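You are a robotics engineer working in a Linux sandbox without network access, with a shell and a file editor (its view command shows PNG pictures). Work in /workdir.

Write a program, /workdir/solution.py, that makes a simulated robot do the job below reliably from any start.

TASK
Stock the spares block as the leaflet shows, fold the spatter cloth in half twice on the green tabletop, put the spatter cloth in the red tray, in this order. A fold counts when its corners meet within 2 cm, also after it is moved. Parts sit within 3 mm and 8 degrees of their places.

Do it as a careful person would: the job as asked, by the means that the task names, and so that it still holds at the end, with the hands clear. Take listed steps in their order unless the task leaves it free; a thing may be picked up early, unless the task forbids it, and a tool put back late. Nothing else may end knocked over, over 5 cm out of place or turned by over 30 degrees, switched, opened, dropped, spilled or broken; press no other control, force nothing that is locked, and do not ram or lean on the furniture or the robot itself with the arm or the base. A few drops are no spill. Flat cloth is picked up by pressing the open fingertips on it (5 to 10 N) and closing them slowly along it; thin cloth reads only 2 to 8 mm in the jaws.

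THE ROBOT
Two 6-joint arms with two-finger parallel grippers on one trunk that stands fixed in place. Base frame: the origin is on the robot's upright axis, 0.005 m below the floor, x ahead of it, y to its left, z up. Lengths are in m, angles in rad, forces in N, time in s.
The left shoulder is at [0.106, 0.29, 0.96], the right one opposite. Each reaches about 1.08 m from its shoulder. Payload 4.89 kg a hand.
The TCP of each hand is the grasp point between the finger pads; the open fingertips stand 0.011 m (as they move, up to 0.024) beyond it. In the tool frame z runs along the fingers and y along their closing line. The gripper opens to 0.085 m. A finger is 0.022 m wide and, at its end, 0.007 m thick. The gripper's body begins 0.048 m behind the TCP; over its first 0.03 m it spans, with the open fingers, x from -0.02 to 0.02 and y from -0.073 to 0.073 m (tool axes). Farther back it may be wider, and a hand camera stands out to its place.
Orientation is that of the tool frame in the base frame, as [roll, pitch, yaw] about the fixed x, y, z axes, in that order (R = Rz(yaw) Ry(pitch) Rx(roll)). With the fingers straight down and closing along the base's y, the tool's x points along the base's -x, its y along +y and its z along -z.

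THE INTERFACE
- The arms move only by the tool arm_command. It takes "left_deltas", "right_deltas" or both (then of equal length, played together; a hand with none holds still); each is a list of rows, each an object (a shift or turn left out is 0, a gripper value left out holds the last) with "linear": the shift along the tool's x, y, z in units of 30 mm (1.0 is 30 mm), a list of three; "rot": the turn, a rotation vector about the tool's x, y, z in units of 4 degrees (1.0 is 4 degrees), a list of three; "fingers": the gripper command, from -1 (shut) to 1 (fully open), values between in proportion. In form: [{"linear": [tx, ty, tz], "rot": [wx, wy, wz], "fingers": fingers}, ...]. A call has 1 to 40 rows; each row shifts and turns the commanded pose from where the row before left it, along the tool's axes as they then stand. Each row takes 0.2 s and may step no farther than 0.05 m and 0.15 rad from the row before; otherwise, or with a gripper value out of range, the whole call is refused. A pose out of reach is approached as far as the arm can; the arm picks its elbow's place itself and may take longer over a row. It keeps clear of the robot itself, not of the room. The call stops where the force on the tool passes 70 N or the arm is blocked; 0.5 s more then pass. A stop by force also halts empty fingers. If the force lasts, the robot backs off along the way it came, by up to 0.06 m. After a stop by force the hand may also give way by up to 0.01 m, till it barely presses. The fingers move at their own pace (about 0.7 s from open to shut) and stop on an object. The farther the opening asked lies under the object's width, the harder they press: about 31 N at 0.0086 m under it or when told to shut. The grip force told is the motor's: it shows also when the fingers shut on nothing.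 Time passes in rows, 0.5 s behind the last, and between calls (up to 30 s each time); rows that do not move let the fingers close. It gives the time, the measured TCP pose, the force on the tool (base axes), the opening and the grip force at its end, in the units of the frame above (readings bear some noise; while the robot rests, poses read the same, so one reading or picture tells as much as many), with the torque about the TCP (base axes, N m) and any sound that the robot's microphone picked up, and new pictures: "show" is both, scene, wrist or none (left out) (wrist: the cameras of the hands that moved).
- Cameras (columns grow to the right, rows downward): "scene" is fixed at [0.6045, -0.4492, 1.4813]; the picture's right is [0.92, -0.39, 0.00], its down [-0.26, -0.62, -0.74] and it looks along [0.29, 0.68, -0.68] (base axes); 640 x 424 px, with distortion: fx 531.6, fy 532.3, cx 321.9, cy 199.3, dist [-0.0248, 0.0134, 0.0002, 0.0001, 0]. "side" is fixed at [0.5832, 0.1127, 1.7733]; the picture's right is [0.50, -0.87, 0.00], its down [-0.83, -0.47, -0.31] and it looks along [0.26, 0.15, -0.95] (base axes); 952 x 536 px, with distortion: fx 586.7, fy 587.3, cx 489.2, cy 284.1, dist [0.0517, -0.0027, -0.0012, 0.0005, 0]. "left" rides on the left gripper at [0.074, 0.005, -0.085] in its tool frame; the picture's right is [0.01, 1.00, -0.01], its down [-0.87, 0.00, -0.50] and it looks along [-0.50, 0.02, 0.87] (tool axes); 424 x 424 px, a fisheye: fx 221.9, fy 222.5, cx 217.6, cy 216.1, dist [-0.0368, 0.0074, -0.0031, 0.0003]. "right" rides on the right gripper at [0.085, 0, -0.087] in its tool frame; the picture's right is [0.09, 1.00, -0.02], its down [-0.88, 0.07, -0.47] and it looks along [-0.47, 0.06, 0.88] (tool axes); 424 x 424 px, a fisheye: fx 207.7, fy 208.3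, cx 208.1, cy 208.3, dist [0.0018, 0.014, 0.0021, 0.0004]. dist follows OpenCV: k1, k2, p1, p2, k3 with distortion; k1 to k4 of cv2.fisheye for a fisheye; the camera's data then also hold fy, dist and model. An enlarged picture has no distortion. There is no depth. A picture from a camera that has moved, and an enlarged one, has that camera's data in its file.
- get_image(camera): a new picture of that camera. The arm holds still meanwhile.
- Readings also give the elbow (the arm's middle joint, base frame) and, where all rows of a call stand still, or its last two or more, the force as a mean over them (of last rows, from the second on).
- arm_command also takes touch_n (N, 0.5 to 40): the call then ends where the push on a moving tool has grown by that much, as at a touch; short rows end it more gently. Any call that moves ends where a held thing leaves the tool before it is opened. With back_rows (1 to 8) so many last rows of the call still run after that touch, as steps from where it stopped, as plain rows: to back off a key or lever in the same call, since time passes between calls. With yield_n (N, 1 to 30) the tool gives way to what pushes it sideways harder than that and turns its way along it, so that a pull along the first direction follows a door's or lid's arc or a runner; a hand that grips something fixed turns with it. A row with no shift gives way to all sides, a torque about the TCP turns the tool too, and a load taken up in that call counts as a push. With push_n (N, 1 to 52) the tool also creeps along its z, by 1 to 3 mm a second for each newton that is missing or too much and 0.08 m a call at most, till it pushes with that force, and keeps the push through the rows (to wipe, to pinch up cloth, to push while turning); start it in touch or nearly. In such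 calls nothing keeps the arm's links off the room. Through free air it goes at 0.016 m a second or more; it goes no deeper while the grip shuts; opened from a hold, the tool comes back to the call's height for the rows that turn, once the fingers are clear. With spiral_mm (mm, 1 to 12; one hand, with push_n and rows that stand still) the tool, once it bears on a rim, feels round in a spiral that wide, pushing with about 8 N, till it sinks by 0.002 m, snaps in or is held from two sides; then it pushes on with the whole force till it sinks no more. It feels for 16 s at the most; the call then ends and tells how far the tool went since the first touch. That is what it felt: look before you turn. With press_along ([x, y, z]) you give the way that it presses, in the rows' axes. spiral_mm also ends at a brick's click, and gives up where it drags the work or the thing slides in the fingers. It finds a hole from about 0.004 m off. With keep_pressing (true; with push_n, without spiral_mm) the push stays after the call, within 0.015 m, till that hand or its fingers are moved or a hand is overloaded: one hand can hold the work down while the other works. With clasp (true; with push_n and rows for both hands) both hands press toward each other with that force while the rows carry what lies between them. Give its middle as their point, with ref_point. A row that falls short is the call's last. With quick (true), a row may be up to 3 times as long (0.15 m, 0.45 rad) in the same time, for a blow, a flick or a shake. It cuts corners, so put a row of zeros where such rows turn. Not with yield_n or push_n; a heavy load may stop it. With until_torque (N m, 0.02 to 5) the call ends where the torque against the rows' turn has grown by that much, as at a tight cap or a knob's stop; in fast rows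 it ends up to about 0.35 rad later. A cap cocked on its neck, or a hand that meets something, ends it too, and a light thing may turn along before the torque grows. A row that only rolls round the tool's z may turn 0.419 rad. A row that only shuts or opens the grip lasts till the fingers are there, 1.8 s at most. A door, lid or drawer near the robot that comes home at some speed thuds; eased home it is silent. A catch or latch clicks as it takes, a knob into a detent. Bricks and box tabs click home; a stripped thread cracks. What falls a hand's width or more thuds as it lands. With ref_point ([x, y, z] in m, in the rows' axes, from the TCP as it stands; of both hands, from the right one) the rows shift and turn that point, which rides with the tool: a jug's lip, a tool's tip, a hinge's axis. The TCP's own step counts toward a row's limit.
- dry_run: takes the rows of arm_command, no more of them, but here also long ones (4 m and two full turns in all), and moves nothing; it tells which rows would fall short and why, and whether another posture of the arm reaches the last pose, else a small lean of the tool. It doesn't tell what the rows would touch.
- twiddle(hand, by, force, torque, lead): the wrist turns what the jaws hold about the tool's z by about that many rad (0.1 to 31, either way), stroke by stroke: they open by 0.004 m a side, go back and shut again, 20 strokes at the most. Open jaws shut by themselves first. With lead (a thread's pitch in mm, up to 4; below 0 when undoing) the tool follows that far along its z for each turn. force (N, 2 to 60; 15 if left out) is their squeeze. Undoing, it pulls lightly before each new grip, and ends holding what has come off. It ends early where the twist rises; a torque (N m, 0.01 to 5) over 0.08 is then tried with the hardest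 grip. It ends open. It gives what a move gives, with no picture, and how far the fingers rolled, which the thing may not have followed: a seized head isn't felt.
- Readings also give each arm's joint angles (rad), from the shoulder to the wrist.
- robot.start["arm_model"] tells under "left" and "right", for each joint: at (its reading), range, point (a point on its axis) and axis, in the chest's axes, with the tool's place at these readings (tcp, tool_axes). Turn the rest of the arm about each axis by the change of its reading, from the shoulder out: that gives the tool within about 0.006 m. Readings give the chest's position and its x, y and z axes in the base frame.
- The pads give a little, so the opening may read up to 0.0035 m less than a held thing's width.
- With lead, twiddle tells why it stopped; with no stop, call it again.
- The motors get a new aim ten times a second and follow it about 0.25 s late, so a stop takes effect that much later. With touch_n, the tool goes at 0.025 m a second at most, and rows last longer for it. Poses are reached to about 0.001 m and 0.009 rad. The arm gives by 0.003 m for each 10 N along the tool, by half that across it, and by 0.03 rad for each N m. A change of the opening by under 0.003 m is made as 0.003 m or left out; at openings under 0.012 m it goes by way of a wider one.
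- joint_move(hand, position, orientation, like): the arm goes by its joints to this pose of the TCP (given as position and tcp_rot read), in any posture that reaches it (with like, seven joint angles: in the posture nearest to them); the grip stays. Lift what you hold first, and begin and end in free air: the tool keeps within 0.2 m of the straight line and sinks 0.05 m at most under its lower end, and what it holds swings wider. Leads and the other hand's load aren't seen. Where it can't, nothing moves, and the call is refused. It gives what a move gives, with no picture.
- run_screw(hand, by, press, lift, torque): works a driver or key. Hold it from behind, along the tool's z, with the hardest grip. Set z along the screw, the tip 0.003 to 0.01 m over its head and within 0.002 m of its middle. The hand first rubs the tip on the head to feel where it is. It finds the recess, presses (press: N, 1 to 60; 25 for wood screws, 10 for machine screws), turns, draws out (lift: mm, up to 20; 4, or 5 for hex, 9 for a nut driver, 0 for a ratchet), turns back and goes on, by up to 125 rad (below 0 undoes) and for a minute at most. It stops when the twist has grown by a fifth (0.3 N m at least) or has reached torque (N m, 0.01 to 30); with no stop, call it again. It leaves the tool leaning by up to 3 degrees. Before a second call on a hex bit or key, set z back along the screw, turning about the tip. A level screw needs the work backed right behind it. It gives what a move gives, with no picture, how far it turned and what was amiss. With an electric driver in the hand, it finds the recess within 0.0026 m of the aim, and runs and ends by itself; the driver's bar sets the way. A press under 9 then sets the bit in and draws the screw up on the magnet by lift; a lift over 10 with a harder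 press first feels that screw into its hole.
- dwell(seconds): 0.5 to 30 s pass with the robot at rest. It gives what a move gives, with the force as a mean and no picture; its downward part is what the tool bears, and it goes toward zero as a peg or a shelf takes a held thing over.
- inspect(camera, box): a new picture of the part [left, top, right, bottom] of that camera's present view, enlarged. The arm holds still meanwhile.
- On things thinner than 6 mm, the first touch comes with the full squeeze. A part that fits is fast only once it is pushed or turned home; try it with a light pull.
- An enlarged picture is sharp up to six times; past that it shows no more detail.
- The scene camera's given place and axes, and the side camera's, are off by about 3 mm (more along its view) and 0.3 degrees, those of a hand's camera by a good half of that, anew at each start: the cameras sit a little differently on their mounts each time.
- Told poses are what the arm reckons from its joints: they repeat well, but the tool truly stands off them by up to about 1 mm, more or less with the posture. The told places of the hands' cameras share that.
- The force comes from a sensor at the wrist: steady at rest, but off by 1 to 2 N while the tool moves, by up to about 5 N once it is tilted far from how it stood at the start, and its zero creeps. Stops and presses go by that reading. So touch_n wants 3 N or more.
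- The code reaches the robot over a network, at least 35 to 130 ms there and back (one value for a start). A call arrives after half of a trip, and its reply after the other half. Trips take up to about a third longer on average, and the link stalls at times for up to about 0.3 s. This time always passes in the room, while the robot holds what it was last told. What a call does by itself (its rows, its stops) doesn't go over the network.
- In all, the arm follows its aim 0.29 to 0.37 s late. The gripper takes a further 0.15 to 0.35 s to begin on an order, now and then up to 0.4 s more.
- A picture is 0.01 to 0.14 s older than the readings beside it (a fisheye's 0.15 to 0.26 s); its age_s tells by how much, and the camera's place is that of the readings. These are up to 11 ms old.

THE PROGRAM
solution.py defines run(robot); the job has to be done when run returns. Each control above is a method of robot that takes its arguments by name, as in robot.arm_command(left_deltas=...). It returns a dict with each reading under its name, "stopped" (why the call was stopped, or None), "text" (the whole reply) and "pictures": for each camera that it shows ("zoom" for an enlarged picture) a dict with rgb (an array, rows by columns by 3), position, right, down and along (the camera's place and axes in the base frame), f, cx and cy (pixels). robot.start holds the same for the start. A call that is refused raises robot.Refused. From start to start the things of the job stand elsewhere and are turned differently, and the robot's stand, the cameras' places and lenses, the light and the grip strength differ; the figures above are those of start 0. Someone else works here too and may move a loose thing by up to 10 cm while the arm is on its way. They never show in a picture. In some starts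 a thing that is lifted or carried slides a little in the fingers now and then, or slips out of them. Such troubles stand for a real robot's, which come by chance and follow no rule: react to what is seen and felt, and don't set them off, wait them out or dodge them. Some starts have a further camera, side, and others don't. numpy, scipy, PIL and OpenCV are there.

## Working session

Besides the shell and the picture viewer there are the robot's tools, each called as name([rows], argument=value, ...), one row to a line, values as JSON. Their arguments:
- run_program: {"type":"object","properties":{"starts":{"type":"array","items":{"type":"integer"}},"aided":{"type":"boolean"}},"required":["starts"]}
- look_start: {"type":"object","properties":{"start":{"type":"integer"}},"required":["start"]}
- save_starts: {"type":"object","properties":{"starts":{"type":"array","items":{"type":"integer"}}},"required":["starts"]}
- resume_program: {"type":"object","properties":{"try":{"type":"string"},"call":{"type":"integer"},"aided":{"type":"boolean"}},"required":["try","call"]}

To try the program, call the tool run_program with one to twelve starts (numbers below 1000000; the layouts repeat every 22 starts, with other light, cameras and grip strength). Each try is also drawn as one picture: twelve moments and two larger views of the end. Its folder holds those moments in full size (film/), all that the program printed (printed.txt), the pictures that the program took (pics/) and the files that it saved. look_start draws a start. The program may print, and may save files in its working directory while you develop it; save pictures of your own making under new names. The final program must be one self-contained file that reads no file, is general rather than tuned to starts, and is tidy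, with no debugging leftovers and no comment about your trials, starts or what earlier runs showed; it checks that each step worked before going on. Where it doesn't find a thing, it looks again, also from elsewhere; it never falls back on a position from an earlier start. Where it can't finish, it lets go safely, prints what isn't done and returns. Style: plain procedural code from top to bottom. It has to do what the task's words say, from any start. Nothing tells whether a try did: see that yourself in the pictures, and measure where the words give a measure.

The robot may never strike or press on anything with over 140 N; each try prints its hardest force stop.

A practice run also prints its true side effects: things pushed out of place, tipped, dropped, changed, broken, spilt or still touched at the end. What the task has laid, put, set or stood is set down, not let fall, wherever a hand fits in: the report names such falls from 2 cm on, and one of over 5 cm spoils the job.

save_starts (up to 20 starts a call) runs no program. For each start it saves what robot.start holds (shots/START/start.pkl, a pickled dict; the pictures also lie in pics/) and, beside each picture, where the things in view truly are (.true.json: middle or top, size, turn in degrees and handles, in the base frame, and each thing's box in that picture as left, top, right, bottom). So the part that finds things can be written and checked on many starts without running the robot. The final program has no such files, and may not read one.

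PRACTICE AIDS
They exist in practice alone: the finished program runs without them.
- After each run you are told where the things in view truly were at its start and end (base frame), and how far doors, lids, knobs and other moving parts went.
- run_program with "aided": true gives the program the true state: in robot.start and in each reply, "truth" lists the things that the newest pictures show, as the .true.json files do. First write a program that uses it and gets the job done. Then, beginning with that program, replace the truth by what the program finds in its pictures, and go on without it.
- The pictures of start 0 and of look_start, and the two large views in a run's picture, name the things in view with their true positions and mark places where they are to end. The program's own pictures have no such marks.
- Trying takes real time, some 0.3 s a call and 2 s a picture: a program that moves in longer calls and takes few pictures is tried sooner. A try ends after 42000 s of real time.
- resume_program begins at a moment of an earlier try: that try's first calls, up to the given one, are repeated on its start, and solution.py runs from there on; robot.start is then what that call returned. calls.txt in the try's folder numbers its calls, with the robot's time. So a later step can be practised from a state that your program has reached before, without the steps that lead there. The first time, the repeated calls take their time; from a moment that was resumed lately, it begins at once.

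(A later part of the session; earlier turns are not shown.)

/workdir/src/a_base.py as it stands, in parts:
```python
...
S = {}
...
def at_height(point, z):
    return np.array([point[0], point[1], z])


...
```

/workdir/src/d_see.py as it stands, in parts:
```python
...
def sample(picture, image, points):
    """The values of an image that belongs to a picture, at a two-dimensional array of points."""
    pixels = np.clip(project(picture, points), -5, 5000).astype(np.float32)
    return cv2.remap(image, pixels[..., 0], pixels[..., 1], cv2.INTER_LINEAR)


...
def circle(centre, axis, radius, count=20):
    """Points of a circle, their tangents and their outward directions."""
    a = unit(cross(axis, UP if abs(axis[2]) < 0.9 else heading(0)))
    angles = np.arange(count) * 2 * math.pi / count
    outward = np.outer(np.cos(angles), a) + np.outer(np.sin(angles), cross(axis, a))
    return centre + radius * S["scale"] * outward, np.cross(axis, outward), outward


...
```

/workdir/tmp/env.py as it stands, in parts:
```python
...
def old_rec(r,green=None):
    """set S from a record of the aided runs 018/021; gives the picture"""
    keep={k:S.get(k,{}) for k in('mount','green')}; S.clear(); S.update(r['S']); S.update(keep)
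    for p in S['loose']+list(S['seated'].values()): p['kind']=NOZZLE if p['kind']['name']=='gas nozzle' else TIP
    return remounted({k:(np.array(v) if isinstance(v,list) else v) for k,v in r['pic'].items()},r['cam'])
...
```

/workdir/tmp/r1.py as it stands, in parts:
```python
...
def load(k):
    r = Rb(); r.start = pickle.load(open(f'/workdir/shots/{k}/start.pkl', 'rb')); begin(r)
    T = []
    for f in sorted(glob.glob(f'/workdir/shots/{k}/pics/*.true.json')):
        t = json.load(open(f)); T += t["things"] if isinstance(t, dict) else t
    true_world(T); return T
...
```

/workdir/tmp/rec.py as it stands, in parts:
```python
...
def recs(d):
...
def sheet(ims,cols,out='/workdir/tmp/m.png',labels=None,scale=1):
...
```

```bash
cd /workdir && cat src/e_survey.py src/dev.py src/dev2.py src/xf.py src/xc.py show last
```

```text
# ---------------------------------------------------------------- looking the work over

def require(condition, trouble):
    if not condition:
        raise RuntimeError(trouble)


def nearest_hand(point):
    return min(HANDS, key=lambda hand: np.linalg.norm(point - S["arm"][hand]["shoulder"]))


def view_pose(hand, point, distance, roll=0.0):
    """Fingers toward a point from a distance, leaning no more than the reach asks."""
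    outward = point - S["arm"][hand]["shoulder"]
    for tilt in np.arange(0, 1.0, 0.05):
        z = lean(outward, tilt)
        pose = point - distance * z, rolled(hand, point - distance * z, z, roll)
        if reaches(hand, *pose):
            break
    return pose


def rest_pose(hand, azimuth=0.0):
    p = at_height(S["arm"][hand]["shoulder"] + 0.4 * heading(azimuth), S["top"] + 0.38)
    return p, tool_frame(-UP, heading(azimuth + math.pi / 2))


def go_high(poses):
    """Bring hands up and then across to poses high above the table; a hand without a pose goes to rest."""
    routes = {}
    for hand in HANDS:
        (p, R), goal = S["aim"][hand], poses.get(hand, rest_pose(hand))
        if not arrived(hand, goal, 0.03):
            z = max(p[2], goal[0][2])
            while z > p[2] and not reaches(hand, at_height(p, z), R):
                z -= 0.02
            routes[hand] = [(at_height(p, max(z, p[2])), R), goal]
    if routes:
        move_together(routes)


def locate_tray(pictures):
    sightings = [find_tray(picture, np.array([0.7, 0.0]), 1.0) for picture in pictures]
    S["tray"] = max(sightings, key=lambda sighting: sighting[0])[1]
    return S["tray"] is not None


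def find_workplace():
    """Find the red tray, looking round if need be, and from there the table."""
    found = locate_tray(S["cameras"].values())
    for azimuth in (0.0, 0.7, -0.7, None):
        for nearer in (0.18, 0.3) if found else ():
            middle = S["tray"].mean(0)
            hand = nearest_hand(middle)
            spot = middle - nearer * unit(at_height(middle - S["arm"][hand]["shoulder"], 0))
            go_high({hand: view_pose(hand, spot, 0.36)})
            picture = look(hand)
            S["green"] = {}
            measure_green(picture, middle)
            if find_table(picture) and depth_behind_edge(middle) > 0.05:
                return hand
        require(azimuth is not None, "the red tray on the green tabletop was not found")
        go_high({hand: rest_pose(hand, azimuth) for hand in HANDS})
        S["green"] = {}
        found = locate_tray([look(camera) for camera in S["cameras"]])


def overlook(hand, attempt=0):
    """From high above, note where the table's edge, the tray, the cloth and the block are; whether all were seen."""
    side, roll = ((-0.04, 0.0), (-0.14, 0.6), (0.04, -0.6))[attempt % 3]
    spot = on_table(0.14, S["tray"].mean(0) @ S["leftward"] + side)
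    go_high({hand: view_pose(hand, spot, 0.34, roll)})
    picture = look(hand)
    measure_green(picture, spot)
    find_table(picture)
    area, corners = find_tray(picture, S["tray"].mean(0), 0.35)
    if area > 0.02:
        S["tray"] = corners
    cloth = cloth_points([picture], spot, 0.7, 0.003)
    if cloth is not None:
        S["cloth"] = hull(cloth)
    for place in find_block(picture, spot):
        close = zoom(hand, at_height(place, S["top"] + BLOCK_HEIGHT), 0.12)
        if search_block(close, [place], 0.0 if S["mount"] else 0.06):
            for kind in KINDS:
                for index in range(4):
                    check_seat(close, kind, index)
            return S["cloth"] is not None
    return False


def find_work(hand):
    require(any(overlook(hand, attempt) for attempt in range(3)), "the spares block or the cloth was not found")


def missing(kind):
    return [index for index in range(4) if (kind["name"], index) not in S["seated"]]


def gather_parts(hand):
    """From the high view, search round the block till all loose parts are seen clearly or nothing is left to search."""
    block, outline, found = on_block(0.0, 0.0, 0.0), block_outline(), []
    for depth, side in ((0.14, 0.0), (0.14, -0.19), (0.36, -0.19), (0.36, 0.02), (0.14, -0.42), (0.14, 0.16)):
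        centre = on_table(depth, min(block @ S["leftward"], S["ends"][1] - 0.12) + side)
        picture = zoom(hand, centre, 0.17)
        found += [part for part in find_parts(picture, centre, 0.2, S["top"]) if depth_in(outline, part["foot"]) < 0]
        if depth_in(outline, centre) > -0.1:
            found += [part for part in find_parts(picture, block, 0.11, S["top"] + BLOCK_HEIGHT * S["scale"])
                      if depth_in(outline, along_part(part, 0.022)) > 0]
        S["loose"] = []
        for part in sorted(found, key=lambda part: -part["support"]):
            waist = along_part(part, 0.022)
            if (depth_behind_edge(waist) > -0.005 and waist @ S["leftward"] < S["ends"][1] + 0.12
                    and sum(other["kind"] is part["kind"] for other in S["loose"]) < len(missing(part["kind"]))
                    and all(np.linalg.norm(cross(along_part(other, 0.022) - waist, unit(picture["position"] - waist)))
                            > 0.009 for other in S["loose"])):
                S["loose"].append(part)
        if sum(part["support"] > 0.45 for part in S["loose"]) + len(S["seated"]) == 8:
            break


def touch_table(hand):
    """The table's height as the fingertips feel it at a free place."""
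    for _, point in free_places(None, on_block(0.0, 0.0, 0.0)):
        p, R = tip_pose(point, view_pose(hand, point, fingertip(0))[1], 0)
        if pose_cost(hand, (p, R), 0, obstacles(point)) < 1.5 and go(hand, route_to(hand, raised((p, R), 0.016)), opening=0):
            touched = move(hand, [raised((p, R), -0.014)], step=0.002, touch_n=4)["stopped"]
            error = (S["pose"][hand][0] - p)[2]
            move(hand, [raised((p, R), 0.07)])
            if touched and abs(error) < 0.012:
                return S["top"] + error
    raise RuntimeError("the tabletop could not be felt")


def solve_sightings(sightings, top, doubt):
    """The block's middle, its scale and the errors of the camera's mount that best suit sightings of the block."""
    rows = [np.diag([0, 0, 1 / doubt, 0] + [1 / 0.002] * 3 + [1 / 0.003] * 3)]
    values = [rows[0][2] * top]
    for picture, middle, scale in sightings:
        ray, axes = middle - picture["position"], camera_axes(picture)
        rows.append(np.column_stack([np.eye(3), -ray / scale, -axes, -np.cross(axes.T, ray).T]) / 0.0003)
        values.append(picture["position"] / 0.0003)
    rows, values = np.vstack(rows), np.concatenate(values)
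    solution = np.linalg.lstsq(rows, values, rcond=None)[0]
    return solution, np.abs(rows @ solution - values).max()


def sight_block(hand):
    """Sightings (picture, middle, scale) of the block from all round that agree with each other, or None."""
    sightings = []
    for distance, roll in ((0.24, -1.4), (0.13, -1.4), (0.13, 0.0), (0.13, 1.4)):
        middle = on_block(0.0, 0.0, 0.03)
        move(hand, [view_pose(hand, middle, distance, roll)])
        picture = zoom(hand, middle, 0.1)
        if not (update_block(picture, (0.006, 0.006, 0.02, 0.04), 0.5)
                or search_block(picture, find_block(picture, middle), 0.06)):
            return None
        sightings.append((picture, on_block(0.0, 0.0, 0.0), S["scale"]))
        solution, misfit = solve_sightings(sightings, S["top"], 0.03)
        if misfit > 6:
            return None
        S.update(block=(*solution[:2], S["block"][2]), top=solution[2], scale=solution[3])
    return sightings


def calibrate(hand):
    """Measure the table's height, the block's scale and how the hand's camera sits on its mount."""
    for _ in range(3):
        sightings = sight_block(hand)
        find_work(hand)
        if sightings:
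            break
    require(sightings, "the spares block could not be measured")
    S["mount"][hand] = np.split(solve_sightings(sightings, S["top"], 0.03)[0][4:], 2)
    gather_parts(hand)
    top = touch_table(hand)
    solution = solve_sightings(sightings, top, 0.0005)[0]
    S["mount"][hand] = np.split(solution[4:], 2)
    for part in S["loose"]:
        part["foot"] = part["foot"] + (top - S["top"]) * UP
    S.update(top=top, scale=solution[3])


def survey(hand, attempt):
    """Look the work over anew; gives the hand that is nearest to the block."""
    if not overlook(hand, attempt):
        find_work(hand)
    if hand != nearest_hand(on_block(0.0, 0.0, 0.0)):
        hand = nearest_hand(on_block(0.0, 0.0, 0.0))
        find_work(hand)
    if hand in S["mount"]:
        gather_parts(hand)
    else:
        calibrate(hand)
    return hand

np.set_printoptions(precision=4, suppress=True, linewidth=200)
_log = []
def P(*a):
    if not _log: _log.append(open("log.txt", "w"))
    print(*a, file=_log[0], flush=True)
def things(r, name):
    T = r.get("truth", [])
    T = T["things"] if isinstance(T, dict) else T
    return [t for t in T if t["name"] == name]
def corners_true(cam="scene", radius=0.22, tag="", dz=0.04):
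    c = S["cc"]
    view = present_view(cam)
    px = project(view, [c + [0, 0, dz] + radius * d for d in (view["right"], -view["right"], view["down"] * .7, -view["down"] * .7)])
    h, w = view["rgb"].shape[:2]
    lo = np.clip(px.min(0), 0, [w - 20, h - 20]); hi = np.clip(px.max(0), lo + 20, [w, h])
    r = S["robot"].inspect(camera=cam, box=[int(v) for v in (*lo, *hi)])
    t = things(r, "spatter cloth")[0]
    P(tag, str(t["own_corners"]).replace("0.", "."), t["top_z"], t["lies_open"], "| outline", str([c[:2] for c in t["corners"]]).replace("0.", ".")); S["outline"] = np.array(t["corners"])
    return np.array(t["own_corners"])
def true_part(t):
    kind = NOZZLE if t["name"] == "gas nozzle" else TIP
    tl = math.radians(t["tilt"])
    axis = heading(math.radians(t["yaw"] + (90 if kind is NOZZLE else -90))) * math.sin(tl) + UP * math.cos(tl)
    return {"kind": kind, "axis": axis, "foot": np.array(t["centre"]) - axis * kind["outline"][-1, 0] * S["scale"] / 2}
def true_world(T):
    g = lambda n: [t for t in T if t["name"] == n]
    t = g("green tabletop")[0]
    n = heading(math.radians(t["yaw"] + 90)); e = cross(UP, n)
    S.update(top=t["top"][2], inward=n, leftward=e, front=n @ t["top"] - 0.35, ends=(e @ t["top"] - 0.862, e @ t["top"] + 0.862))
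    b = g("spares block")[0]
    S.update(scale=b["size"][0] / 0.165, block=(*b["centre"][:2], math.radians(b["yaw"])), seated={})
    t = g("red tray")[0]; u = heading(math.radians(t["yaw"])) * t["size"][0] / 2; v = cross(UP, u)
    S["tray"] = np.array([t["top"] + u * i + v * j for i, j in ((-1, -1), (1, -1), (1, 1), (-1, 1))])
    S["cloth"] = np.array(g("spatter cloth")[0]["corners"])
    seen = {}
    for t in g("gas nozzle") + g("contact tip"): seen[tuple(t["centre"])] = true_part(t)
    S["loose"] = list(seen.values())

import pickle, sys
REC = []
class Spy:
    def __init__(self, robot): self.r = robot; self.start = robot.start; self.Refused = robot.Refused; self.n = 0
    def __getattr__(self, name):
        def call(**k):
            r = getattr(self.r, name)(**k); self.n += 1
            S["last"] = r
            if "time_s" in r: S["t"] = r["time_s"]
            note(r)
            f = sys._getframe(1); tags = []
            while f and f.f_code.co_name != "run": tags.append(f.f_code.co_name); f = f.f_back
            if r.get("stopped") and "as much as was asked" not in r["stopped"] and "it sank" not in r["stopped"]: P("  STOP", self.n, tags[1:5], r["stopped"][:110])
            if "sound" in r.get("text", ""): P("  SOUND", self.n, tags[:4], [l for l in r["text"].splitlines() if "sound" in l])
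            for cam, p in r.get("pictures", {}).items():
                rec = dict(n=self.n, tags=tags, tag=S.get("tag"), cam=k.get("camera", cam), pic={a: b for a, b in p.items() if a != "rgb"}, png=cv2.imencode(".png", np.ascontiguousarray(p["rgb"]))[1].tobytes(), truth=r.get("truth"),
                           S={a: b for a, b in S.items() if a not in ("robot", "cameras", "last", "views")})
                with open("rec.pkl", "ab") as f: pickle.dump(rec, f)
            return r
        return call
def last_truth():
    T = S["last"].get("truth", [])
    return T["things"] if isinstance(T, dict) else T

def short(v):
    if isinstance(v, dict): return (f"{v['kind']['name'][0]}{'S' if standing(v) else 'L'}{(v['foot'] * 1000).round().astype(int).tolist()}s{v.get('support', 0):.2f}" if "foot" in v else f"{rel(v['centre'])}@{rdeg(v['ahead'])} {v['length'] * 1000:.0f}x{v['width'] * 1000:.0f} f{v['fill']:.2f}" if "fill" in v else v.get("name", "{}")[:3])
    if isinstance(v, np.ndarray): return str(v.round(4).tolist()) if v.size <= 4 else "A"
    if isinstance(v, (tuple, list)): return "(" + ",".join(short(x) for x in v[:8]) + ")"
    if isinstance(v, float): return f"{v:.4f}"
    return str(v)
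def trace(*names, only_bad=False, after=None):
    for name in names:
        def wrap(f, name=name):
            def g(*a, **k):
                r = f(*a, **k)
                if not only_bad or r is None or r is False or r is np.False_:
                    P(S["robot"].n, round(S.get("t", 0)), name, short(a)[:90], "->", short(r)[:60], after() if after else "")
                return r
            return g
        globals()[name] = wrap(globals()[name])
def world():
    T = last_truth(); o = f"top {S['top']:.4f} sc {S['scale']:.3f} blk {short(S['block'])} front {S['front']:.3f}@{math.degrees(bearing(S['inward'])):.1f} ends {short(S['ends'])} seated {len(S['seated'])} loose {short(S['loose'])}"
    for t in T:
        if t["name"] == "green tabletop": o += f" TRUE top {t['top'][2]} front {heading(math.radians(t['yaw'] + 90)) @ t['top'] - 0.35:.3f}@{t['yaw'] + 90}"
    return o

def cloth_truth():
    t = [t for t in last_truth() if t["name"] == "spatter cloth"]
    if not t or "own_corners" not in t[0]: return ""
    C = np.array(t[0]["own_corners"]); C = np.c_[depth_behind_edge(C), C @ S["leftward"], C[:, 2] - S["top"]]
    return "TRUE " + str((C * 1000).round().astype(int).tolist()).replace(" ", "") + f" top {(t[0]['top_z'] - S['top']) * 1000:.0f} open {t[0]['lies_open']}"
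def rel(p): return [round(depth_behind_edge(p) * 1000), round(p @ S["leftward"] * 1000)]
def rdeg(d): return round(math.degrees(math.atan2(d @ S["leftward"], d @ S["inward"])), 1)

def gaps():
    t = [t for t in last_truth() if t["name"] == "spatter cloth"]
    if not t or "own_corners" not in t[0]: return ""
    C = np.array(t[0]["own_corners"]); D = np.linalg.norm(C[:, None] - C, axis=2) * 1000
    return f" GAP {D[0, 3]:.0f} {D[1, 2]:.0f} max {D.max():.0f}"
def st(): return cloth_truth() + gaps() + f" w {S['width']['left'] * 1000:.1f} {S['width']['right'] * 1000:.1f} g {S['grip']['left']:.0f} {S['grip']['right']:.0f}"
_le = seen_edge
def seen_edge(hands, e, way):
    r = _le(hands, e, way); P("  seen_edge", rel(e[0]), rel(r[0]), rdeg(r[1]), short(e[2]), cloth_truth()); return r
PEEK = [0]
def peek(hold):
    c = np.mean([S["pose"][h][0] for h in hold], 0)
    zoom("scene", c * [1, 1, 0.5] + [0, 0, S["top"] / 2] + 0.03 * S["inward"], 0.2); P("  peek", S["robot"].n, st())
_cc = carry_cloth
def carry_cloth(hold, edge, path, **k):
    was = holding_cloth(hold) and "opening" not in k
    r = _cc(hold, edge, path, **k)
    err = max(np.linalg.norm(S["pose"][h][0] - clamp_pose(h, hold, edge, *path[-1])[0]) for h in hold)
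    if err > 0.003: P("  SHORT", S["robot"].n, round(err * 1000), short(path[-1]))
    if was and not r: P("  LOST")
    if was and (PEEK[0] or not r): peek(hold)
    return r
_co = clamp_overhang
def clamp_overhang(asides, middle):
    r = _co(asides, middle); P(S["robot"].n, "clamp", rel(middle), "->", r and (short(list(r[0].values())[0]), short(r[1])), st()); return r
trace("see_cloth", after=lambda: cloth_truth() + gaps())
trace("slide_cloth", "see_tray", "shape_as_expected", only_bad=True)
def start(robot):
    begin(Spy(robot))
    S["robot"].get_image(camera="scene"); true_world(last_truth()); S["loose"] = []
    S["seated"] = {(k["name"], i): seated_part(k, i) for k in KINDS for i in range(4)}
    return nearest_hand(S["tray"].mean(0))

trace("seat_part", "overlook", "sight_block", "look_at_part", "take", "set_down", "hover_over_seat", "insert", "go", "update_block", "staging", only_bad=True)
trace("survey", after=lambda: world()[:200])
_run = run
def run(robot): _run(Spy(robot))

def run(robot):
    PEEK[0] = 1
    try: fold_and_stow(start(robot))
    except RuntimeError as e: print("FAILED", e)
    let_go()
#!/bin/bash
# show [k] [cols] [scale] : log + montage of the pictures of the k-th last run
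d=$(/workdir/last $1); cut -c1-${W:-220} $d/log.txt; python /workdir/tmp/mont.py /workdir/tmp/m.png ${2:-3} ${3:-0.7} $(ls $d/pics/*.png | grep -v "${X:-scene.png}" | tail -${N:-12})
#!/bin/bash
ls -d /workdir/runs/* | tail -${1:-1} | head -1
```

```bash
cd /workdir && ./mk dev2 xf
```

```text
(no output)
```

run_program(starts=[59,49,52,44], aided=true)

```text
start 59: the program ran to its end; ended at 487 s after 231 calls; force stops 0; side effects: none; picture: runs/038_start59/film.png
truly, at the start (base frame, m): spares block middle [0.782, -0.24, 0.769], turned -135.0 degrees; gas nozzle middle [0.772, -0.102, 0.772], turned 69.0 degrees; contact tip middle [0.664, -0.277, 0.752], turned 39.0 degrees; gas nozzle middle [0.64, -0.229, 0.772], turned -41.0 degrees; contact tip middle [0.615, -0.279, 0.752], turned 35.0 degrees; gas nozzle middle [0.725, -0.141, 0.772], turned 77.0 degrees; contact tip middle [0.703, -0.33, 0.752], turned 47.0 degrees; gas nozzle middle [0.891, -0.177, 0.772], turned -92.0 degrees; contact tip middle [0.653, -0.357, 0.752], turned 45.0 degrees; spatter cloth middle [0.622, -0.539, 0.748], its own corners [[0.63, -0.338, 0.747], [0.42, -0.52, 0.748], [0.625, -0.731, 0.747], [0.807, -0.567, 0.747]], 97% lying open; green tabletop top [0.412, -0.887, 0.746], turned -136.0 degrees; red tray top [0.921, -0.366, 0.75], turned -130.0 degrees; blue work t-shirt middle [0.263, -0.776, 0.769], its own corners (two of the hem, then the upper outer ends) [[0.456, -0.692, 0.748], [0.302, -0.734, 0.748], [0.319, -0.883, 0.759], [0.406, -0.743, 0.762]], the middle of its top edge [0.157, -0.9, 0.787], 23% lying open; water bottle middle [0.8, 0.128, 0.882], turned -147.0 degrees
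truly, at the end (base frame, m): spares block middle [0.782, -0.24, 0.769], turned -135.0 degrees; gas nozzle middle [0.812, -0.241, 0.795], turned 101.0 degrees; contact tip middle [0.782, -0.211, 0.78], turned 15.0 degrees; gas nozzle middle [0.753, -0.299, 0.795], turned -28.0 degrees; contact tip middle [0.724, -0.269, 0.78], turned 75.0 degrees; gas nozzle middle [0.782, -0.268, 0.795], turned 112.0 degrees; contact tip middle [0.811, -0.182, 0.78], turned -2.0 degrees; gas nozzle middle [0.841, -0.212, 0.795], turned -122.0 degrees; contact tip middle [0.753, -0.24, 0.78], turned 44.0 degrees; spatter cloth middle [0.905, -0.37, 0.754], its own corners [[0.821, -0.385, 0.754], [0.814, -0.379, 0.753], [0.82, -0.382, 0.751], [0.822, -0.367, 0.758]], 26% lying open; green tabletop top [0.412, -0.887, 0.746], turned -136.0 degrees; red tray top [0.921, -0.366, 0.75], turned -130.0 degrees

start 49: the program ran to its end; ended at 490 s after 231 calls; force stops 0; side effects: none; picture: runs/038_start49/film.png
truly, at the start (base frame, m): spares block middle [0.815, -0.185, 0.763], turned -122.0 degrees; gas nozzle middle [0.789, -0.11, 0.765], turned 91.0 degrees; contact tip middle [0.711, -0.198, 0.746], turned 51.0 degrees; gas nozzle middle [0.618, -0.265, 0.765], turned -103.0 degrees; contact tip middle [0.67, -0.249, 0.746], turned 45.0 degrees; gas nozzle middle [0.732, -0.149, 0.765], turned 32.0 degrees; contact tip middle [0.738, -0.267, 0.746], turned 60.0 degrees; gas nozzle middle [0.584, -0.312, 0.765], turned -107.0 degrees; contact tip middle [0.737, -0.34, 0.746], turned 65.0 degrees; spatter cloth middle [0.688, -0.517, 0.742], its own corners [[0.649, -0.318, 0.741], [0.488, -0.546, 0.742], [0.736, -0.702, 0.741], [0.875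, -0.5, 0.741]], 97% lying open; green tabletop top [0.519, -0.874, 0.74], turned -131.0 degrees; red tray top [0.951, -0.359, 0.744], turned -126.0 degrees; blue work t-shirt middle [0.36, -0.778, 0.763], its own corners (two of the hem, then the upper outer ends) [[0.545, -0.676, 0.742], [0.396, -0.732, 0.741], [0.426, -0.878, 0.753], [0.5, -0.731, 0.756]], the middle of its top edge [0.266, -0.911, 0.781], 23% lying open; degreaser spray bottle middle [0.82, 0.174, 0.853], turned 65.0 degrees
truly, at the end (base frame, m): spares block middle [0.808, -0.186, 0.763], turned -125.0 degrees; gas nozzle middle [0.859, -0.146, 0.788], turned 146.0 degrees; contact tip middle [0.78, -0.191, 0.773], turned 59.0 degrees; gas nozzle middle [0.813, -0.213, 0.788], turned -70.0 degrees; contact tip middle [0.756, -0.224, 0.773], turned 46.0 degrees; gas nozzle middle [0.836, -0.18, 0.788], turned 65.0 degrees; contact tip middle [0.826, -0.124, 0.773], turned 26.0 degrees; gas nozzle middle [0.791, -0.247, 0.788], turned -71.0 degrees; contact tip middle [0.803, -0.157, 0.773], turned 42.0 degrees; spatter cloth middle [0.941, -0.356, 0.748], its own corners [[0.859, -0.38, 0.748], [0.853, -0.371, 0.748], [0.851, -0.368, 0.745], [0.862, -0.372, 0.75]], 26% lying open; green tabletop top [0.519, -0.874, 0.74], turned -131.0 degrees; red tray top [0.951, -0.359, 0.744], turned -126.0 degrees; round frame foot middle [0.701, 0.438, 0.761], turned 10.0 degrees

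start 52: the program ran to its end; ended at 473 s after 233 calls; force stops 0; side effects: none; picture: runs/038_start52/film.png
truly, at the start (base frame, m): spares block middle [0.845, 0.504, 0.758], turned -82.0 degrees; gas nozzle middle [0.745, 0.622, 0.761], turned -8.0 degrees; contact tip middle [0.782, 0.377, 0.741], turned 59.0 degrees; gas nozzle middle [0.772, 0.454, 0.761], turned 175.0 degrees; contact tip middle [0.777, 0.31, 0.741], turned 82.0 degrees; gas nozzle middle [0.722, 0.286, 0.761], turned -32.0 degrees; contact tip middle [0.865, 0.361, 0.741], turned 82.0 degrees; gas nozzle middle [0.828, 0.613, 0.761], turned -80.0 degrees; contact tip middle [0.839, 0.307, 0.741], turned 85.0 degrees; spatter cloth middle [0.947, 0.153, 0.737], its own corners [[0.805, 0.298, 0.736], [0.794, 0.019, 0.737], [1.088, 0.024, 0.736], [1.093, 0.269, 0.736]], 98% lying open; green tabletop top [1.048, -0.236, 0.735], turned -90.0 degrees; red tray top [1.021, 0.456, 0.739], turned -89.0 degrees; short steel tube middle [0.676, 0.719, 0.795], turned -73.0 degrees
truly, at the end (base frame, m): spares block middle [0.842, 0.505, 0.758], turned -81.0 degrees; gas nozzle middle [0.865, 0.488, 0.784], turned -9.0 degrees; contact tip middle [0.812, 0.562, 0.769], turned 153.0 degrees; gas nozzle middle [0.853, 0.569, 0.784], turned -111.0 degrees; contact tip middle [0.819, 0.522, 0.769], turned 122.0 degrees; gas nozzle middle [0.859, 0.529, 0.784], turned 63.0 degrees; contact tip middle [0.832, 0.441, 0.769], turned 147.0 degrees; gas nozzle middle [0.873, 0.448, 0.784], turned -147.0 degrees; contact tip middle [0.825, 0.482, 0.769], turned 107.0 degrees; spatter cloth middle [1.017, 0.451, 0.745], its own corners [[0.952, 0.403, 0.74], [0.959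, 0.4, 0.74], [0.958, 0.386, 0.744], [0.988, 0.427, 0.74]], 25% lying open; green tabletop top [1.048, -0.236, 0.735], turned -90.0 degrees; red tray top [1.021, 0.456, 0.739], turned -89.0 degrees

start 44: the program ran to its end; ended at 496 s after 247 calls; force stops 0; side effects: none; picture: runs/038_start44/film.png
truly, at the start (base frame, m): spares block middle [0.783, 0.428, 0.768], turned -89.0 degrees; gas nozzle middle [0.697, 0.427, 0.77], turned 29.0 degrees; contact tip middle [0.712, 0.316, 0.751], turned 72.0 degrees; gas nozzle middle [0.663, 0.437, 0.77], turned 27.0 degrees; contact tip middle [0.703, 0.269, 0.751], turned 111.0 degrees; gas nozzle middle [0.666, 0.379, 0.77], turned 136.0 degrees; contact tip middle [0.897, 0.223, 0.751], turned 66.0 degrees; gas nozzle middle [0.701, 0.361, 0.77], turned 2.0 degrees; contact tip middle [0.778, 0.238, 0.751], turned 54.0 degrees; spatter cloth middle [0.795, 0.078, 0.746], its own corners [[0.662, 0.23, 0.746], [0.636, -0.047, 0.747], [0.929, -0.059, 0.746], [0.948, 0.185, 0.746]], 96% lying open; green tabletop top [0.943, -0.329, 0.745], turned -93.0 degrees; red tray top [0.978, 0.371, 0.749], turned -94.0 degrees; black paint tin middle [0.504, 0.686, 0.805], turned 22.0 degrees; water bottle middle [0.869, 0.695, 0.881], turned -29.0 degrees
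truly, at the end (base frame, m): spares block middle [0.783, 0.428, 0.768], turned -89.0 degrees; gas nozzle middle [0.802, 0.491, 0.794], turned -46.0 degrees; contact tip middle [0.763, 0.366, 0.779], turned 73.0 degrees; gas nozzle middle [0.803, 0.45, 0.794], turned 103.0 degrees; contact tip middle [0.762, 0.448, 0.779], turned 149.0 degrees; gas nozzle middle [0.803, 0.407, 0.794], turned 155.0 degrees; contact tip middle [0.763, 0.407, 0.779], turned 104.0 degrees; gas nozzle middle [0.805, 0.367, 0.794], turned 2.0 degrees; contact tip middle [0.76, 0.489, 0.779], turned 149.0 degrees; spatter cloth middle [0.976, 0.361, 0.754], its own corners [[0.902, 0.303, 0.754], [0.899, 0.314, 0.753], [0.904, 0.313, 0.755], [0.912, 0.298, 0.75]], 27% lying open; green tabletop top [0.943, -0.329, 0.745], turned -93.0 degrees; red tray top [0.978, 0.371, 0.749], turned -94.0 degrees; black paint tin middle [0.504, 0.686, 0.805], turned 22.0 degrees
```

```bash
cd /workdir && for d in runs/038_*; do echo == $d; cut -c1-250 $d/log.txt; cat $d/printed.txt; done; ls runs/038_start52 runs/038_start52/pics | head -80
```

```text
== runs/038_start44
21 35 survey (left,0) -> left top 0.7449 sc 0.998 blk (0.7822,0.4277,4.7348) front 0.607@-3.2 ends (-0.2371,0.5847) seated 0 loose (gS[663, 438, 745]s0.60,gS[701, 362, 745]s0.59,gS[666, 379, 745]s0.59,gS[697, 428, 745]s0.59,cL[682
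159 304 survey (left,0) -> left top 0.7449 sc 0.998 blk (0.7825,0.4286,4.7356) front 0.608@-3.1 ends (-0.3177,0.5849) seated 8 loose () TRUE top 0.745 front 0.609@-3.0
161 309 see_cloth (left) -> [184, 119]@-3.0 310x280 f0.95 TRUE [[42,265,2],[31,-13,2],[323,-8,1],[328,236,1]] top 26 open 0.96 GAP 287 292 max 392
171 329 see_cloth (left) -> [130, 126]@0.2 306x283 f0.96 TRUE [[-18,266,-5],[-17,-13,-3],[273,2,1],[268,253,1]] top 22 open 0.97 GAP 286 291 max 393
176 clamp [-19, 127] -> ('(0.1087,0)', '0.0160') TRUE [[-18,266,11],[-16,-13,11],[272,4,1],[265,256,1]] top 22 open 0.97 GAP 283 289 max 391 w 2.0 2.0 g 25 25
  seen_edge [30, 127] [29, 133] -2.2 0.2774 TRUE [[116,265,117],[118,-12,115],[27,-2,6],[35,264,1]] top 117 open 0.54
185 365 see_cloth (left) -> [94, 129]@-0.9 152x287 f0.96 TRUE [[36,273,3],[27,-5,5],[31,-3,3],[35,264,1]] top 15 open 0.51 GAP 9 5 max 278
194 385 see_cloth (left) -> [116, 126]@1.7 288x152 f0.96 TRUE [[258,190,3],[-19,192,4],[-19,188,2],[249,193,1]] top 15 open 0.5 GAP 10 4 max 277
199 clamp [-23, 120] -> ('(0,0)', '0.0198') TRUE [[257,190,3],[-19,191,6],[-19,188,5],[248,193,1]] top 15 open 0.5 GAP 10 3 max 276 w 2.7 21.6 g 24 0
  seen_edge [164, 120] [161, 105] -0.0 0.1442 TRUE [[159,179,3],[83,171,121],[57,182,132],[148,182,1]] top 144 open 0.27
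206 414 see_cloth (left) -> [88, 112]@-4.5 143x167 f0.94 TRUE [[158,180,3],[163,169,3],[161,168,5],[148,182,1]] top 34 open 0.26 GAP 11 3 max 21
209 418 slide_cloth ({},[-0.7459, -0.6661, 0.0],0.0850,[0.7004, 0.0749, 0.7449],(([0.7189, 0.0739, 0.7449],2.3 -> False 
211 421 see_cloth (left) -> [88, 111]@-4.4 143x166 f0.94 TRUE [[158,180,3],[163,169,3],[161,168,5],[148,182,1]] top 34 open 0.26 GAP 11 3 max 21
214 424 slide_cloth ({},[-0.7445, -0.6677, 0.0],0.0850,[0.7003, 0.074, 0.7449],(([0.7182, 0.0731, 0.7449],2.35 -> False 
216 427 see_cloth (left) -> [88, 111]@-4.5 143x165 f0.94 TRUE [[158,180,3],[163,169,3],[161,168,5],[147,182,1]] top 34 open 0.26 GAP 11 3 max 21
219 431 slide_cloth ({},[-0.7475, -0.6642, 0.0],0.0850,[0.7004, 0.0742, 0.7449],(([0.7185, 0.0732, 0.7449],2.3 -> False 
221 434 see_cloth (left) -> [87, 111]@-4.7 143x165 f0.94 TRUE [[158,180,3],[163,169,3],[161,168,5],[147,182,1]] top 34 open 0.26 GAP 11 3 max 21
231 456 see_cloth (left) -> [59, 108]@37.9 161x146 f0.96 TRUE [[-39,113,-2],[-34,124,-2],[-31,121,1],[-31,104,-10]] top 30 open 0.27 GAP 15 5 max 22
236 clamp [-38, 115] -> ('(0,0)', '0.0351') TRUE [[-38,115,26],[-36,125,24],[-32,121,26],[-20,101,12]] top 29 open 0.26 GAP 26 6 max 31 w 6.8 21.6 g 5 0
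246 492 see_cloth (left) -> [355, 417]@-5.9 151x169 f0.94 TRUE [[277,351,9],[273,361,8],[278,361,10],[287,346,5]] top 25 open 0.27 GAP 12 5 max 21
== runs/038_start49
21 38 survey (right,0) -> right top 0.7402 sc 0.977 blk (0.8153,-0.1875,4.1587) front 0.618@-40.3 ends (-0.3735,0.5262) seated 0 loose (gS[585, -312, 740]s0.64,gS[618, -265, 740]s0.64,gS[732, -149, 740]s0.62,gS[789, -109, 740]s0.61,
154 302 seat_part (right,cL[696, -256, 746]s0.61,3) -> False 
158 308 survey (right,0) -> right top 0.7402 sc 0.977 blk (0.8081,-0.1844,4.1130) front 0.614@-40.6 ends (-0.3735,0.5318) seated 8 loose () TRUE top 0.74 front 0.615@-41.0
160 313 see_cloth (right) -> [247, 54]@5.6 304x278 f0.96 TRUE [[87,180,1],[113,-98,2],[402,-55,1],[377,189,1]] top 26 open 0.97 GAP 290 293 max 394
170 337 see_cloth (right) -> [128, 80]@0.0 299x281 f0.96 TRUE [[-22,218,-11],[-20,-59,-4],[271,-41,1],[262,211,1]] top 18 open 0.96 GAP 285 291 max 391
175 clamp [-19, 77] -> ('(0.1057,-0.4500)', '0.0116') TRUE [[-17,216,19],[-20,-58,6],[267,-44,1],[262,211,1]] top 19 open 0.96 GAP 279 288 max 390 w 2.0 1.6 g 44 44
  seen_edge [30, 79] [43, 91] -3.1 0.2713 TRUE [[122,219,119],[111,-56,109],[35,-41,6],[52,223,1]] top 119 open 0.52
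184 377 see_cloth (right) -> [108, 87]@-2.6 150x284 f0.95 TRUE [[52,230,3],[39,-45,6],[37,-43,3],[52,223,1]] top 15 open 0.5 GAP 7 4 max 275
193 396 see_cloth (right) -> [114, 86]@-1.6 282x153 f0.95 TRUE [[-25,27,-1],[250,22,5],[246,20,3],[-20,28,-2]] top 16 open 0.5 GAP 6 4 max 275
198 clamp [-20, 94] -> ('(0,0)', '0.0167') TRUE [[-29,28,12],[247,22,5],[244,19,2],[-25,27,2]] top 19 open 0.5 GAP 11 5 max 276 w 21.6 2.9 g 0 44
  seen_edge [161, 94] [146, 90] -0.0 0.1386 TRUE [[75,43,132],[144,18,5],[141,15,2],[68,38,123]] top 142 open 0.26
205 426 see_cloth (right) -> [80, 87]@-0.9 147x155 f0.94 TRUE [[151,23,4],[144,18,4],[141,14,1],[142,21,6]] top 24 open 0.25 GAP 9 5 max 13
215 448 see_cloth (right) -> [62, 88]@-40.2 152x148 f0.94 TRUE [[-34,76,1],[-32,85,1],[-33,88,-3],[-30,83,4]] top 21 open 0.26 GAP 9 5 max 13
220 clamp [-34, 81] -> ('(0,0)', '0.0308') TRUE [[-30,76,25],[-29,86,23],[-29,89,22],[-27,84,24]] top 25 open 0.26 GAP 8 3 max 13 w 21.6 4.4 g 0 44
  SHORT 221 6 (0.0500,0.2580,0.2000)
  SHORT 226 3 (0.0328,0.0080,0.4500)
230 486 see_cloth (right) -> [340, 343]@6.9 164x146 f0.93 TRUE [[287,270,8],[277,273,8],[273,274,5],[284,278,10]] top 22 open 0.26 GAP 9 5 max 15
== runs/038_start52
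21 35 survey (left,0) -> left top 0.7351 sc 0.996 blk (0.8423,0.5068,4.8466) front 0.692@-0.0 ends (-0.3014,0.6170) seated 0 loose (gS[720, 286, 735]s0.66,gS[771, 454, 735]s0.62,gS[828, 613, 735]s0.60,cL[762, 389, 741]s0.58,gS[744
160 302 survey (left,0) -> left top 0.7351 sc 0.996 blk (0.8415,0.5050,4.8708) front 0.698@0.4 ends (-0.3134,0.6164) seated 8 loose () TRUE top 0.735 front 0.698@0.0
162 306 see_cloth (left) -> [256, 144]@-3.1 310x282 f0.94 TRUE [[111,294,1],[97,15,2],[390,16,1],[396,261,1]] top 26 open 0.97 GAP 288 293 max 394
172 327 see_cloth (left) -> [132, 153]@-0.4 304x282 f0.96 TRUE [[-17,294,-5],[-15,14,-2],[276,30,1],[269,284,1]] top 18 open 0.98 GAP 286 292 max 395
177 clamp [-18, 156] -> ('(0.1082,0)', '0.0150') TRUE [[-16,294,9],[-14,15,10],[276,30,1],[269,284,1]] top 18 open 0.98 GAP 285 291 max 394 w 1.6 1.6 g 32 33
  seen_edge [30, 153] [27, 154] 0.0 0.2764 TRUE [[119,291,115],[118,12,115],[28,20,6],[30,285,1]] top 115 open 0.55
186 363 see_cloth (left) -> [90, 149]@0.0 151x287 f0.95 TRUE [[33,292,3],[30,13,5],[27,19,2],[29,285,2]] top 16 open 0.5 GAP 8 7 max 279
195 382 see_cloth (left) -> [115, 150]@8.0 287x153 f0.96 TRUE [[249,229,3],[-28,195,1],[-22,199,-1],[242,232,2]] top 16 open 0.51 GAP 8 7 max 279
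200 clamp [-23, 126] -> ('(0,0)', '0.0196') TRUE [[248,229,3],[-29,195,9],[-24,200,5],[241,232,2]] top 16 open 0.5 GAP 8 8 max 279 w 2.4 21.6 g 33 0
  seen_edge [164, 126] [150, 148] -0.0 0.1367 TRUE [[149,217,3],[76,181,131],[74,184,126],[143,220,2]] top 140 open 0.27
207 411 see_cloth (left) -> [80, 150]@4.3 143x151 f0.96 TRUE [[150,217,3],[139,216,5],[131,223,5],[144,220,2]] top 32 open 0.26 GAP 7 11 max 20
217 434 see_cloth (left) -> [50, 149]@40.7 152x144 f0.96 TRUE [[-39,163,-8],[-33,155,-5],[-35,143,-2],[-29,157,-27]] top 32 open 0.26 GAP 23 13 max 29
222 clamp [-38, 153] -> ('(0,0)', '0.0350') TRUE [[-25,161,19],[-28,154,20],[-36,142,28],[0,156,-17]] top 31 open 0.25 GAP 45 16 max 59 w 4.8 21.6 g 32 0
232 469 see_cloth (left) -> [325, 440]@-4.8 147x157 f0.93 TRUE [[259,396,5],[266,393,5],[265,379,9],[295,419,5]] top 36 open 0.25 GAP 43 15 max 51
== runs/038_start59
20 36 survey (right,0) -> right top 0.7465 sc 0.993 blk (0.7810,-0.2440,3.9179) front 0.574@-46.3 ends (-0.2699,0.5389) seated 0 loose (gS[773, -103, 746]s0.63,gS[641, -229, 746]s0.62,gS[725, -142, 746]s0.62,gS[892, -178, 746]s0.62,
158 302 survey (right,0) -> right top 0.7465 sc 0.993 blk (0.7826,-0.2408,3.9203) front 0.572@-46.4 ends (-0.2699,0.5441) seated 8 loose () TRUE top 0.746 front 0.574@-46.0
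160 306 see_cloth (right) -> [248, 77]@-3.0 302x280 f0.96 TRUE [[104,226,1],[91,-53,2],[383,-51,1],[392,193,1]] top 23 open 0.97 GAP 289 292 max 393
170 330 see_cloth (right) -> [130, 137]@-0.2 298x283 f0.96 TRUE [[-21,274,-13],[-17,-3,-5],[271,14,1],[263,270,1]] top 11 open 0.96 GAP 284 289 max 391
175 clamp [-15, 138] -> ('(0.1070,-0.3000)', '0.0084') TRUE [[-25,271,18],[-21,1,9],[266,12,1],[259,270,1]] top 18 open 0.97 GAP 284 287 max 390 w 8.8 2.1 g 30 30
  seen_edge [30, 137] [34, 149] -4.3 0.2740 TRUE [[117,272,123],[112,-3,115],[26,15,4],[48,279,1]] top 123 open 0.5
184 371 see_cloth (right) -> [101, 142]@-4.5 150x283 f0.98 TRUE [[39,285,2],[18,11,4],[24,15,1],[47,279,1]] top 8 open 0.51 GAP 10 8 max 275
193 390 see_cloth (right) -> [115, 141]@-1.5 282x152 f0.98 TRUE [[-24,74,-3],[252,71,4],[247,77,1],[-20,84,-3]] top 9 open 0.49 GAP 10 9 max 277
198 clamp [-22, 148] -> ('(0,0)', '0.0185') TRUE [[-26,75,5],[252,70,4],[247,76,1],[-22,84,3]] top 17 open 0.49 GAP 10 9 max 278 w 22.5 2.7 g 0 30
  seen_edge [161, 148] [151, 138] 0.0 0.1421 TRUE [[91,116,114],[151,68,3],[147,74,1],[76,113,115]] top 140 open 0.27
205 420 see_cloth (right) -> [84, 140]@-1.5 142x150 f0.97 TRUE [[153,83,4],[150,68,4],[147,74,1],[139,74,6]] top 28 open 0.27 GAP 17 8 max 17
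215 444 see_cloth (right) -> [63, 139]@-40.4 154x142 f0.95 TRUE [[-26,127,1],[-35,134,-3],[-28,132,-3],[-26,144,10]] top 17 open 0.26 GAP 20 8 max 20
220 clamp [-32, 136] -> ('(0,0)', '0.0292') TRUE [[-28,124,23],[-35,134,25],[-31,131,18],[-34,149,26]] top 26 open 0.27 GAP 25 9 max 25 w 22.5 7.6 g 0 7
  SHORT 226 5 (0.0312,0.0080,0.4500)
230 483 see_cloth (right) -> [322, 402]@5.5 155x145 f0.96 TRUE [[272,329,8],[263,328,7],[269,331,5],[259,342,12]] top 22 open 0.26 GAP 18 7 max 18
runs/038_start52:
calls.txt
film
film.png
log.txt
pics
printed.txt
rec.pkl
solution.py

runs/038_start52/pics:
000_left.json
000_left.png
000_right.json
000_right.png
000_scene.json
000_scene.png
000_side.json
000_side.png
002_left.json
002_left.png
005_left.json
005_left.png
006_zoom.json
006_zoom.png
008_zoom.json
008_zoom.png
011_zoom.json
011_zoom.png
013_zoom.json
013_zoom.png
016_zoom.json
016_zoom.png
018_left.json
018_left.png
019_zoom.json
019_zoom.png
020_zoom.json
020_zoom.png
022_zoom.json
022_zoom.png
029_zoom.json
029_zoom.png
035_zoom.json
035_zoom.png
041_zoom.json
041_zoom.png
043_zoom.json
043_zoom.png
049_zoom.json
049_zoom.png
056_zoom.json
056_zoom.png
058_zoom.json
058_zoom.png
064_zoom.json
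064_zoom.png
070_zoom.json
070_zoom.png
073_zoom.json
073_zoom.png
079_zoom.json
079_zoom.png
085_zoom.json
085_zoom.png
088_zoom.json
088_zoom.png
097_zoom.json
097_zoom.png
105_zoom.json
105_zoom.png
110_zoom.json
110_zoom.png
114_zoom.json
114_zoom.png
123_zoom.json
123_zoom.png
130_zoom.json
130_zoom.png
138_zoom.json
```

```bash
cd /workdir && cat tmp/env.py tmp/rec.py tmp/mont.py; cat tmp/r3.py; ls runs/038_start52/film; python - <<'E'
import json
T=json.load(open('/workdir/shots/0/pics/000_scene.true.json')) if __import__('os').path.exists('/workdir/shots/0/pics/000_scene.true.json') else None
T=T['things'] if isinstance(T,dict) else T
print([t for t in T if t['name']=='spatter cloth'])
E
```

```text
import sys,time,glob
from rec import *
exec(compile(''.join(open('/workdir/src/'+f).read() for f in ('a_base.py','c_plan.py','d_see.py','e_survey.py','f_parts.py','g_cloth.py','dev.py')),'prog','exec'))
def old_rec(r,green=None):
    """set S from a record of the aided runs 018/021; gives the picture"""
    keep={k:S.get(k,{}) for k in('mount','green')}; S.clear(); S.update(r['S']); S.update(keep)
    for p in S['loose']+list(S['seated'].values()): p['kind']=NOZZLE if p['kind']['name']=='gas nozzle' else TIP
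    return remounted({k:(np.array(v) if isinstance(v,list) else v) for k,v in r['pic'].items()},r['cam'])
def set_green(r):
    S['green']={}; S['mount']={}; p=old_rec(r); g=grid(on_block(0.,0.,0.),.15,.003); a,b,l,seen=top_view(p,g)
    m=seen&(g@S['inward']>S['front'])&(g@S['leftward']<S['ends'][1]); m&=a<np.percentile(a[m],50)
    S['green'][r['cam']]=np.median(np.dstack([a,b,l])[m],0)
def draw(im,p,part,col):
    for x,y in project(p,part_contour(part,p['position'])[0] if isinstance(part,dict) else part): 
        if 0<=x<im.shape[1] and 0<=y<im.shape[0]: cv2.circle(im,(int(x+.5),int(y+.5)),1,col,-1)
import pickle, cv2, numpy as np, glob
def recs(d):
    out=[]
    with open(d+'/rec.pkl','rb') as f:
        while True:
            try: r=pickle.load(f)
            except EOFError: break
            r['pic']['rgb']=cv2.imdecode(np.frombuffer(r['png'],np.uint8),1); r['run']=d.split('/')[-1]
            T=r['truth']; r['truth']=(T['things'] if isinstance(T,dict) else T) or []
            out.append(r)
    return out
def sheet(ims,cols,out='/workdir/tmp/m.png',labels=None,scale=1):
    h=max(i.shape[0] for i in ims); w=max(i.shape[1] for i in ims); rows=-(-len(ims)//cols)
    M=np.zeros((rows*h,cols*w,3),np.uint8)
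    for k,i in enumerate(ims):
        if i.ndim==2: i=np.dstack([i]*3)
        i=np.ascontiguousarray(np.clip(i,0,255).astype(np.uint8)[:,:,::-1])
        if labels: cv2.putText(i,str(labels[k]),(3,int(12/scale)),0,0.4/scale,(0,255,255),max(1,int(1/scale)))
        M[k//cols*h:k//cols*h+i.shape[0],k%cols*w:k%cols*w+i.shape[1]]=i
    if scale!=1: M=cv2.resize(M,None,fx=scale,fy=scale,interpolation=cv2.INTER_AREA)
    cv2.imwrite(out,M)
import cv2, numpy as np, sys
def mont(files,out,cols,scale=1.0):
    ims=[cv2.imread(f) for f in files]
    h=max(i.shape[0] for i in ims); w=max(i.shape[1] for i in ims)
    rows=(len(ims)+cols-1)//cols
    M=np.zeros((rows*h,cols*w,3),np.uint8)
    for k,i in enumerate(ims):
        i=i.copy()
        cv2.putText(i,files[k][-28:],(5,14),0,0.45,(0,255,255),1)
        M[(k//cols)*h:(k//cols)*h+i.shape[0],(k%cols)*w:(k%cols)*w+i.shape[1]]=i
    if scale!=1: M=cv2.resize(M,None,fx=scale,fy=scale,interpolation=cv2.INTER_AREA)
    cv2.imwrite(out,M)
if __name__=='__main__':
    mont(sys.argv[4:],sys.argv[1],int(sys.argv[2]),float(sys.argv[3]))
exec(open('/workdir/tmp/env.py').read())
R = recs(sys.argv[1]); ims=[]; pics=[]
for r in R:
    if "see_cloth" in r["tags"] or "lower_edge" in r["tags"]:
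        S["green"]=r["S"]["green"]; S["mount"]=r["S"]["mount"]; p=old_rec(r); print(r["n"], r["tags"][:3], round(S["front"],4))
        if "lower_edge" in r["tags"]:
            c=on_table(0.03, S["pose"]["left"][0]@S["leftward"]-0.1); measure_green(p,c)
            g=grid(c,0.22,0.002); im=sample(p,p["rgb"],g).copy(); seen=top_view(p,g)[3]; im[~seen]//=3; ims.append(im); pics.append(p)
            if len(pics)==2:
                pts=cloth_points(pics,c,0.22); m=np.zeros_like(im); ij=np.rint((pts-g[0,0])[:,:2]/0.002).astype(int); m[ij[:,0],ij[:,1]]=255; ims.append(m)
                e=near_edge(pts,S["inward"]); print(rel(e[0]),rdeg(e[1]),e[2])
cv2.imwrite("m.png",cv2.resize(np.hstack(ims)[...,::-1],None,fx=2,fy=2))
00_0s.png
01_22s.png
02_48s.png
03_71s.png
04_96s.png
05_121s.png
06_169s.png
07_201s.png
08_250s.png
09_321s.png
10_378s.png
11_473s.png
[{'name': 'spatter cloth', 'centre': [0.795, 0.078, 0.746], 'corners': [[0.929, -0.058, 0.746], [0.948, 0.186, 0.746], [0.662, 0.23, 0.746], [0.636, -0.047, 0.747]], 'top_z': 0.771, 'own_corners': [[0.662, 0.23, 0.746], [0.636, -0.047, 0.747], [0.929, -0.058, 0.746], [0.948, 0.186, 0.746]], 'lies_open': 0.96, 'box': [208, 226, 416, 390]}]
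```

```bash
cd /workdir/tmp && cat > r4.py <<'E'
# top views of the cloth pictures of runs: r4.py dirs...
exec(open('/workdir/tmp/env.py').read())
import os
ims=[];lab=[]
R0=float(os.environ.get("R",0.13)); SK=int(os.environ.get("SK",0))
for d in sys.argv[1:]:
    last=None;k=0
    for r in recs(d):
        if "see_cloth" in r["tags"]:
            S["green"]=r["S"]["green"]; S["mount"]=r["S"]["mount"]; p=old_rec(r)
            t=[t for t in r["truth"] if t["name"]=="spatter cloth"]
            if not t: continue
            C=np.array(t[0]["own_corners"])
            if last is not None and np.abs(C-last).max()<0.003: continue
            last=C; k+=1
            if k<=SK: continue
            c=at_height(np.array(t[0]["corners"]).mean(0),S["top"]+0.004)
            s=np.arange(R0,-R0,-R0/150)
            g=c+s[:,None,None]*S["inward"]+s[None,:,None]*S["leftward"]
            im=sample(p,p["rgb"],g).copy()
            for i,q in enumerate(C):
                e=p["position"]; q=e+(q-e)*(c[2]-e[2])/(q[2]-e[2])
                cv2.circle(im,(int((R0-(q-c)@S["leftward"])/R0*150),int((R0-(q-c)@S["inward"])/R0*150)),2,[(255,0,0),(0,255,0),(0,0,255),(255,0,255)][i],-1)
            ims.append(im); lab.append(f"{d[-7:]} {r['n']}")
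sheet(ims,int(os.environ.get("C",5)),labels=lab)
E
SK=2 R=0.16 python r4.py ../runs/038_*
```

```text
(no output)
```

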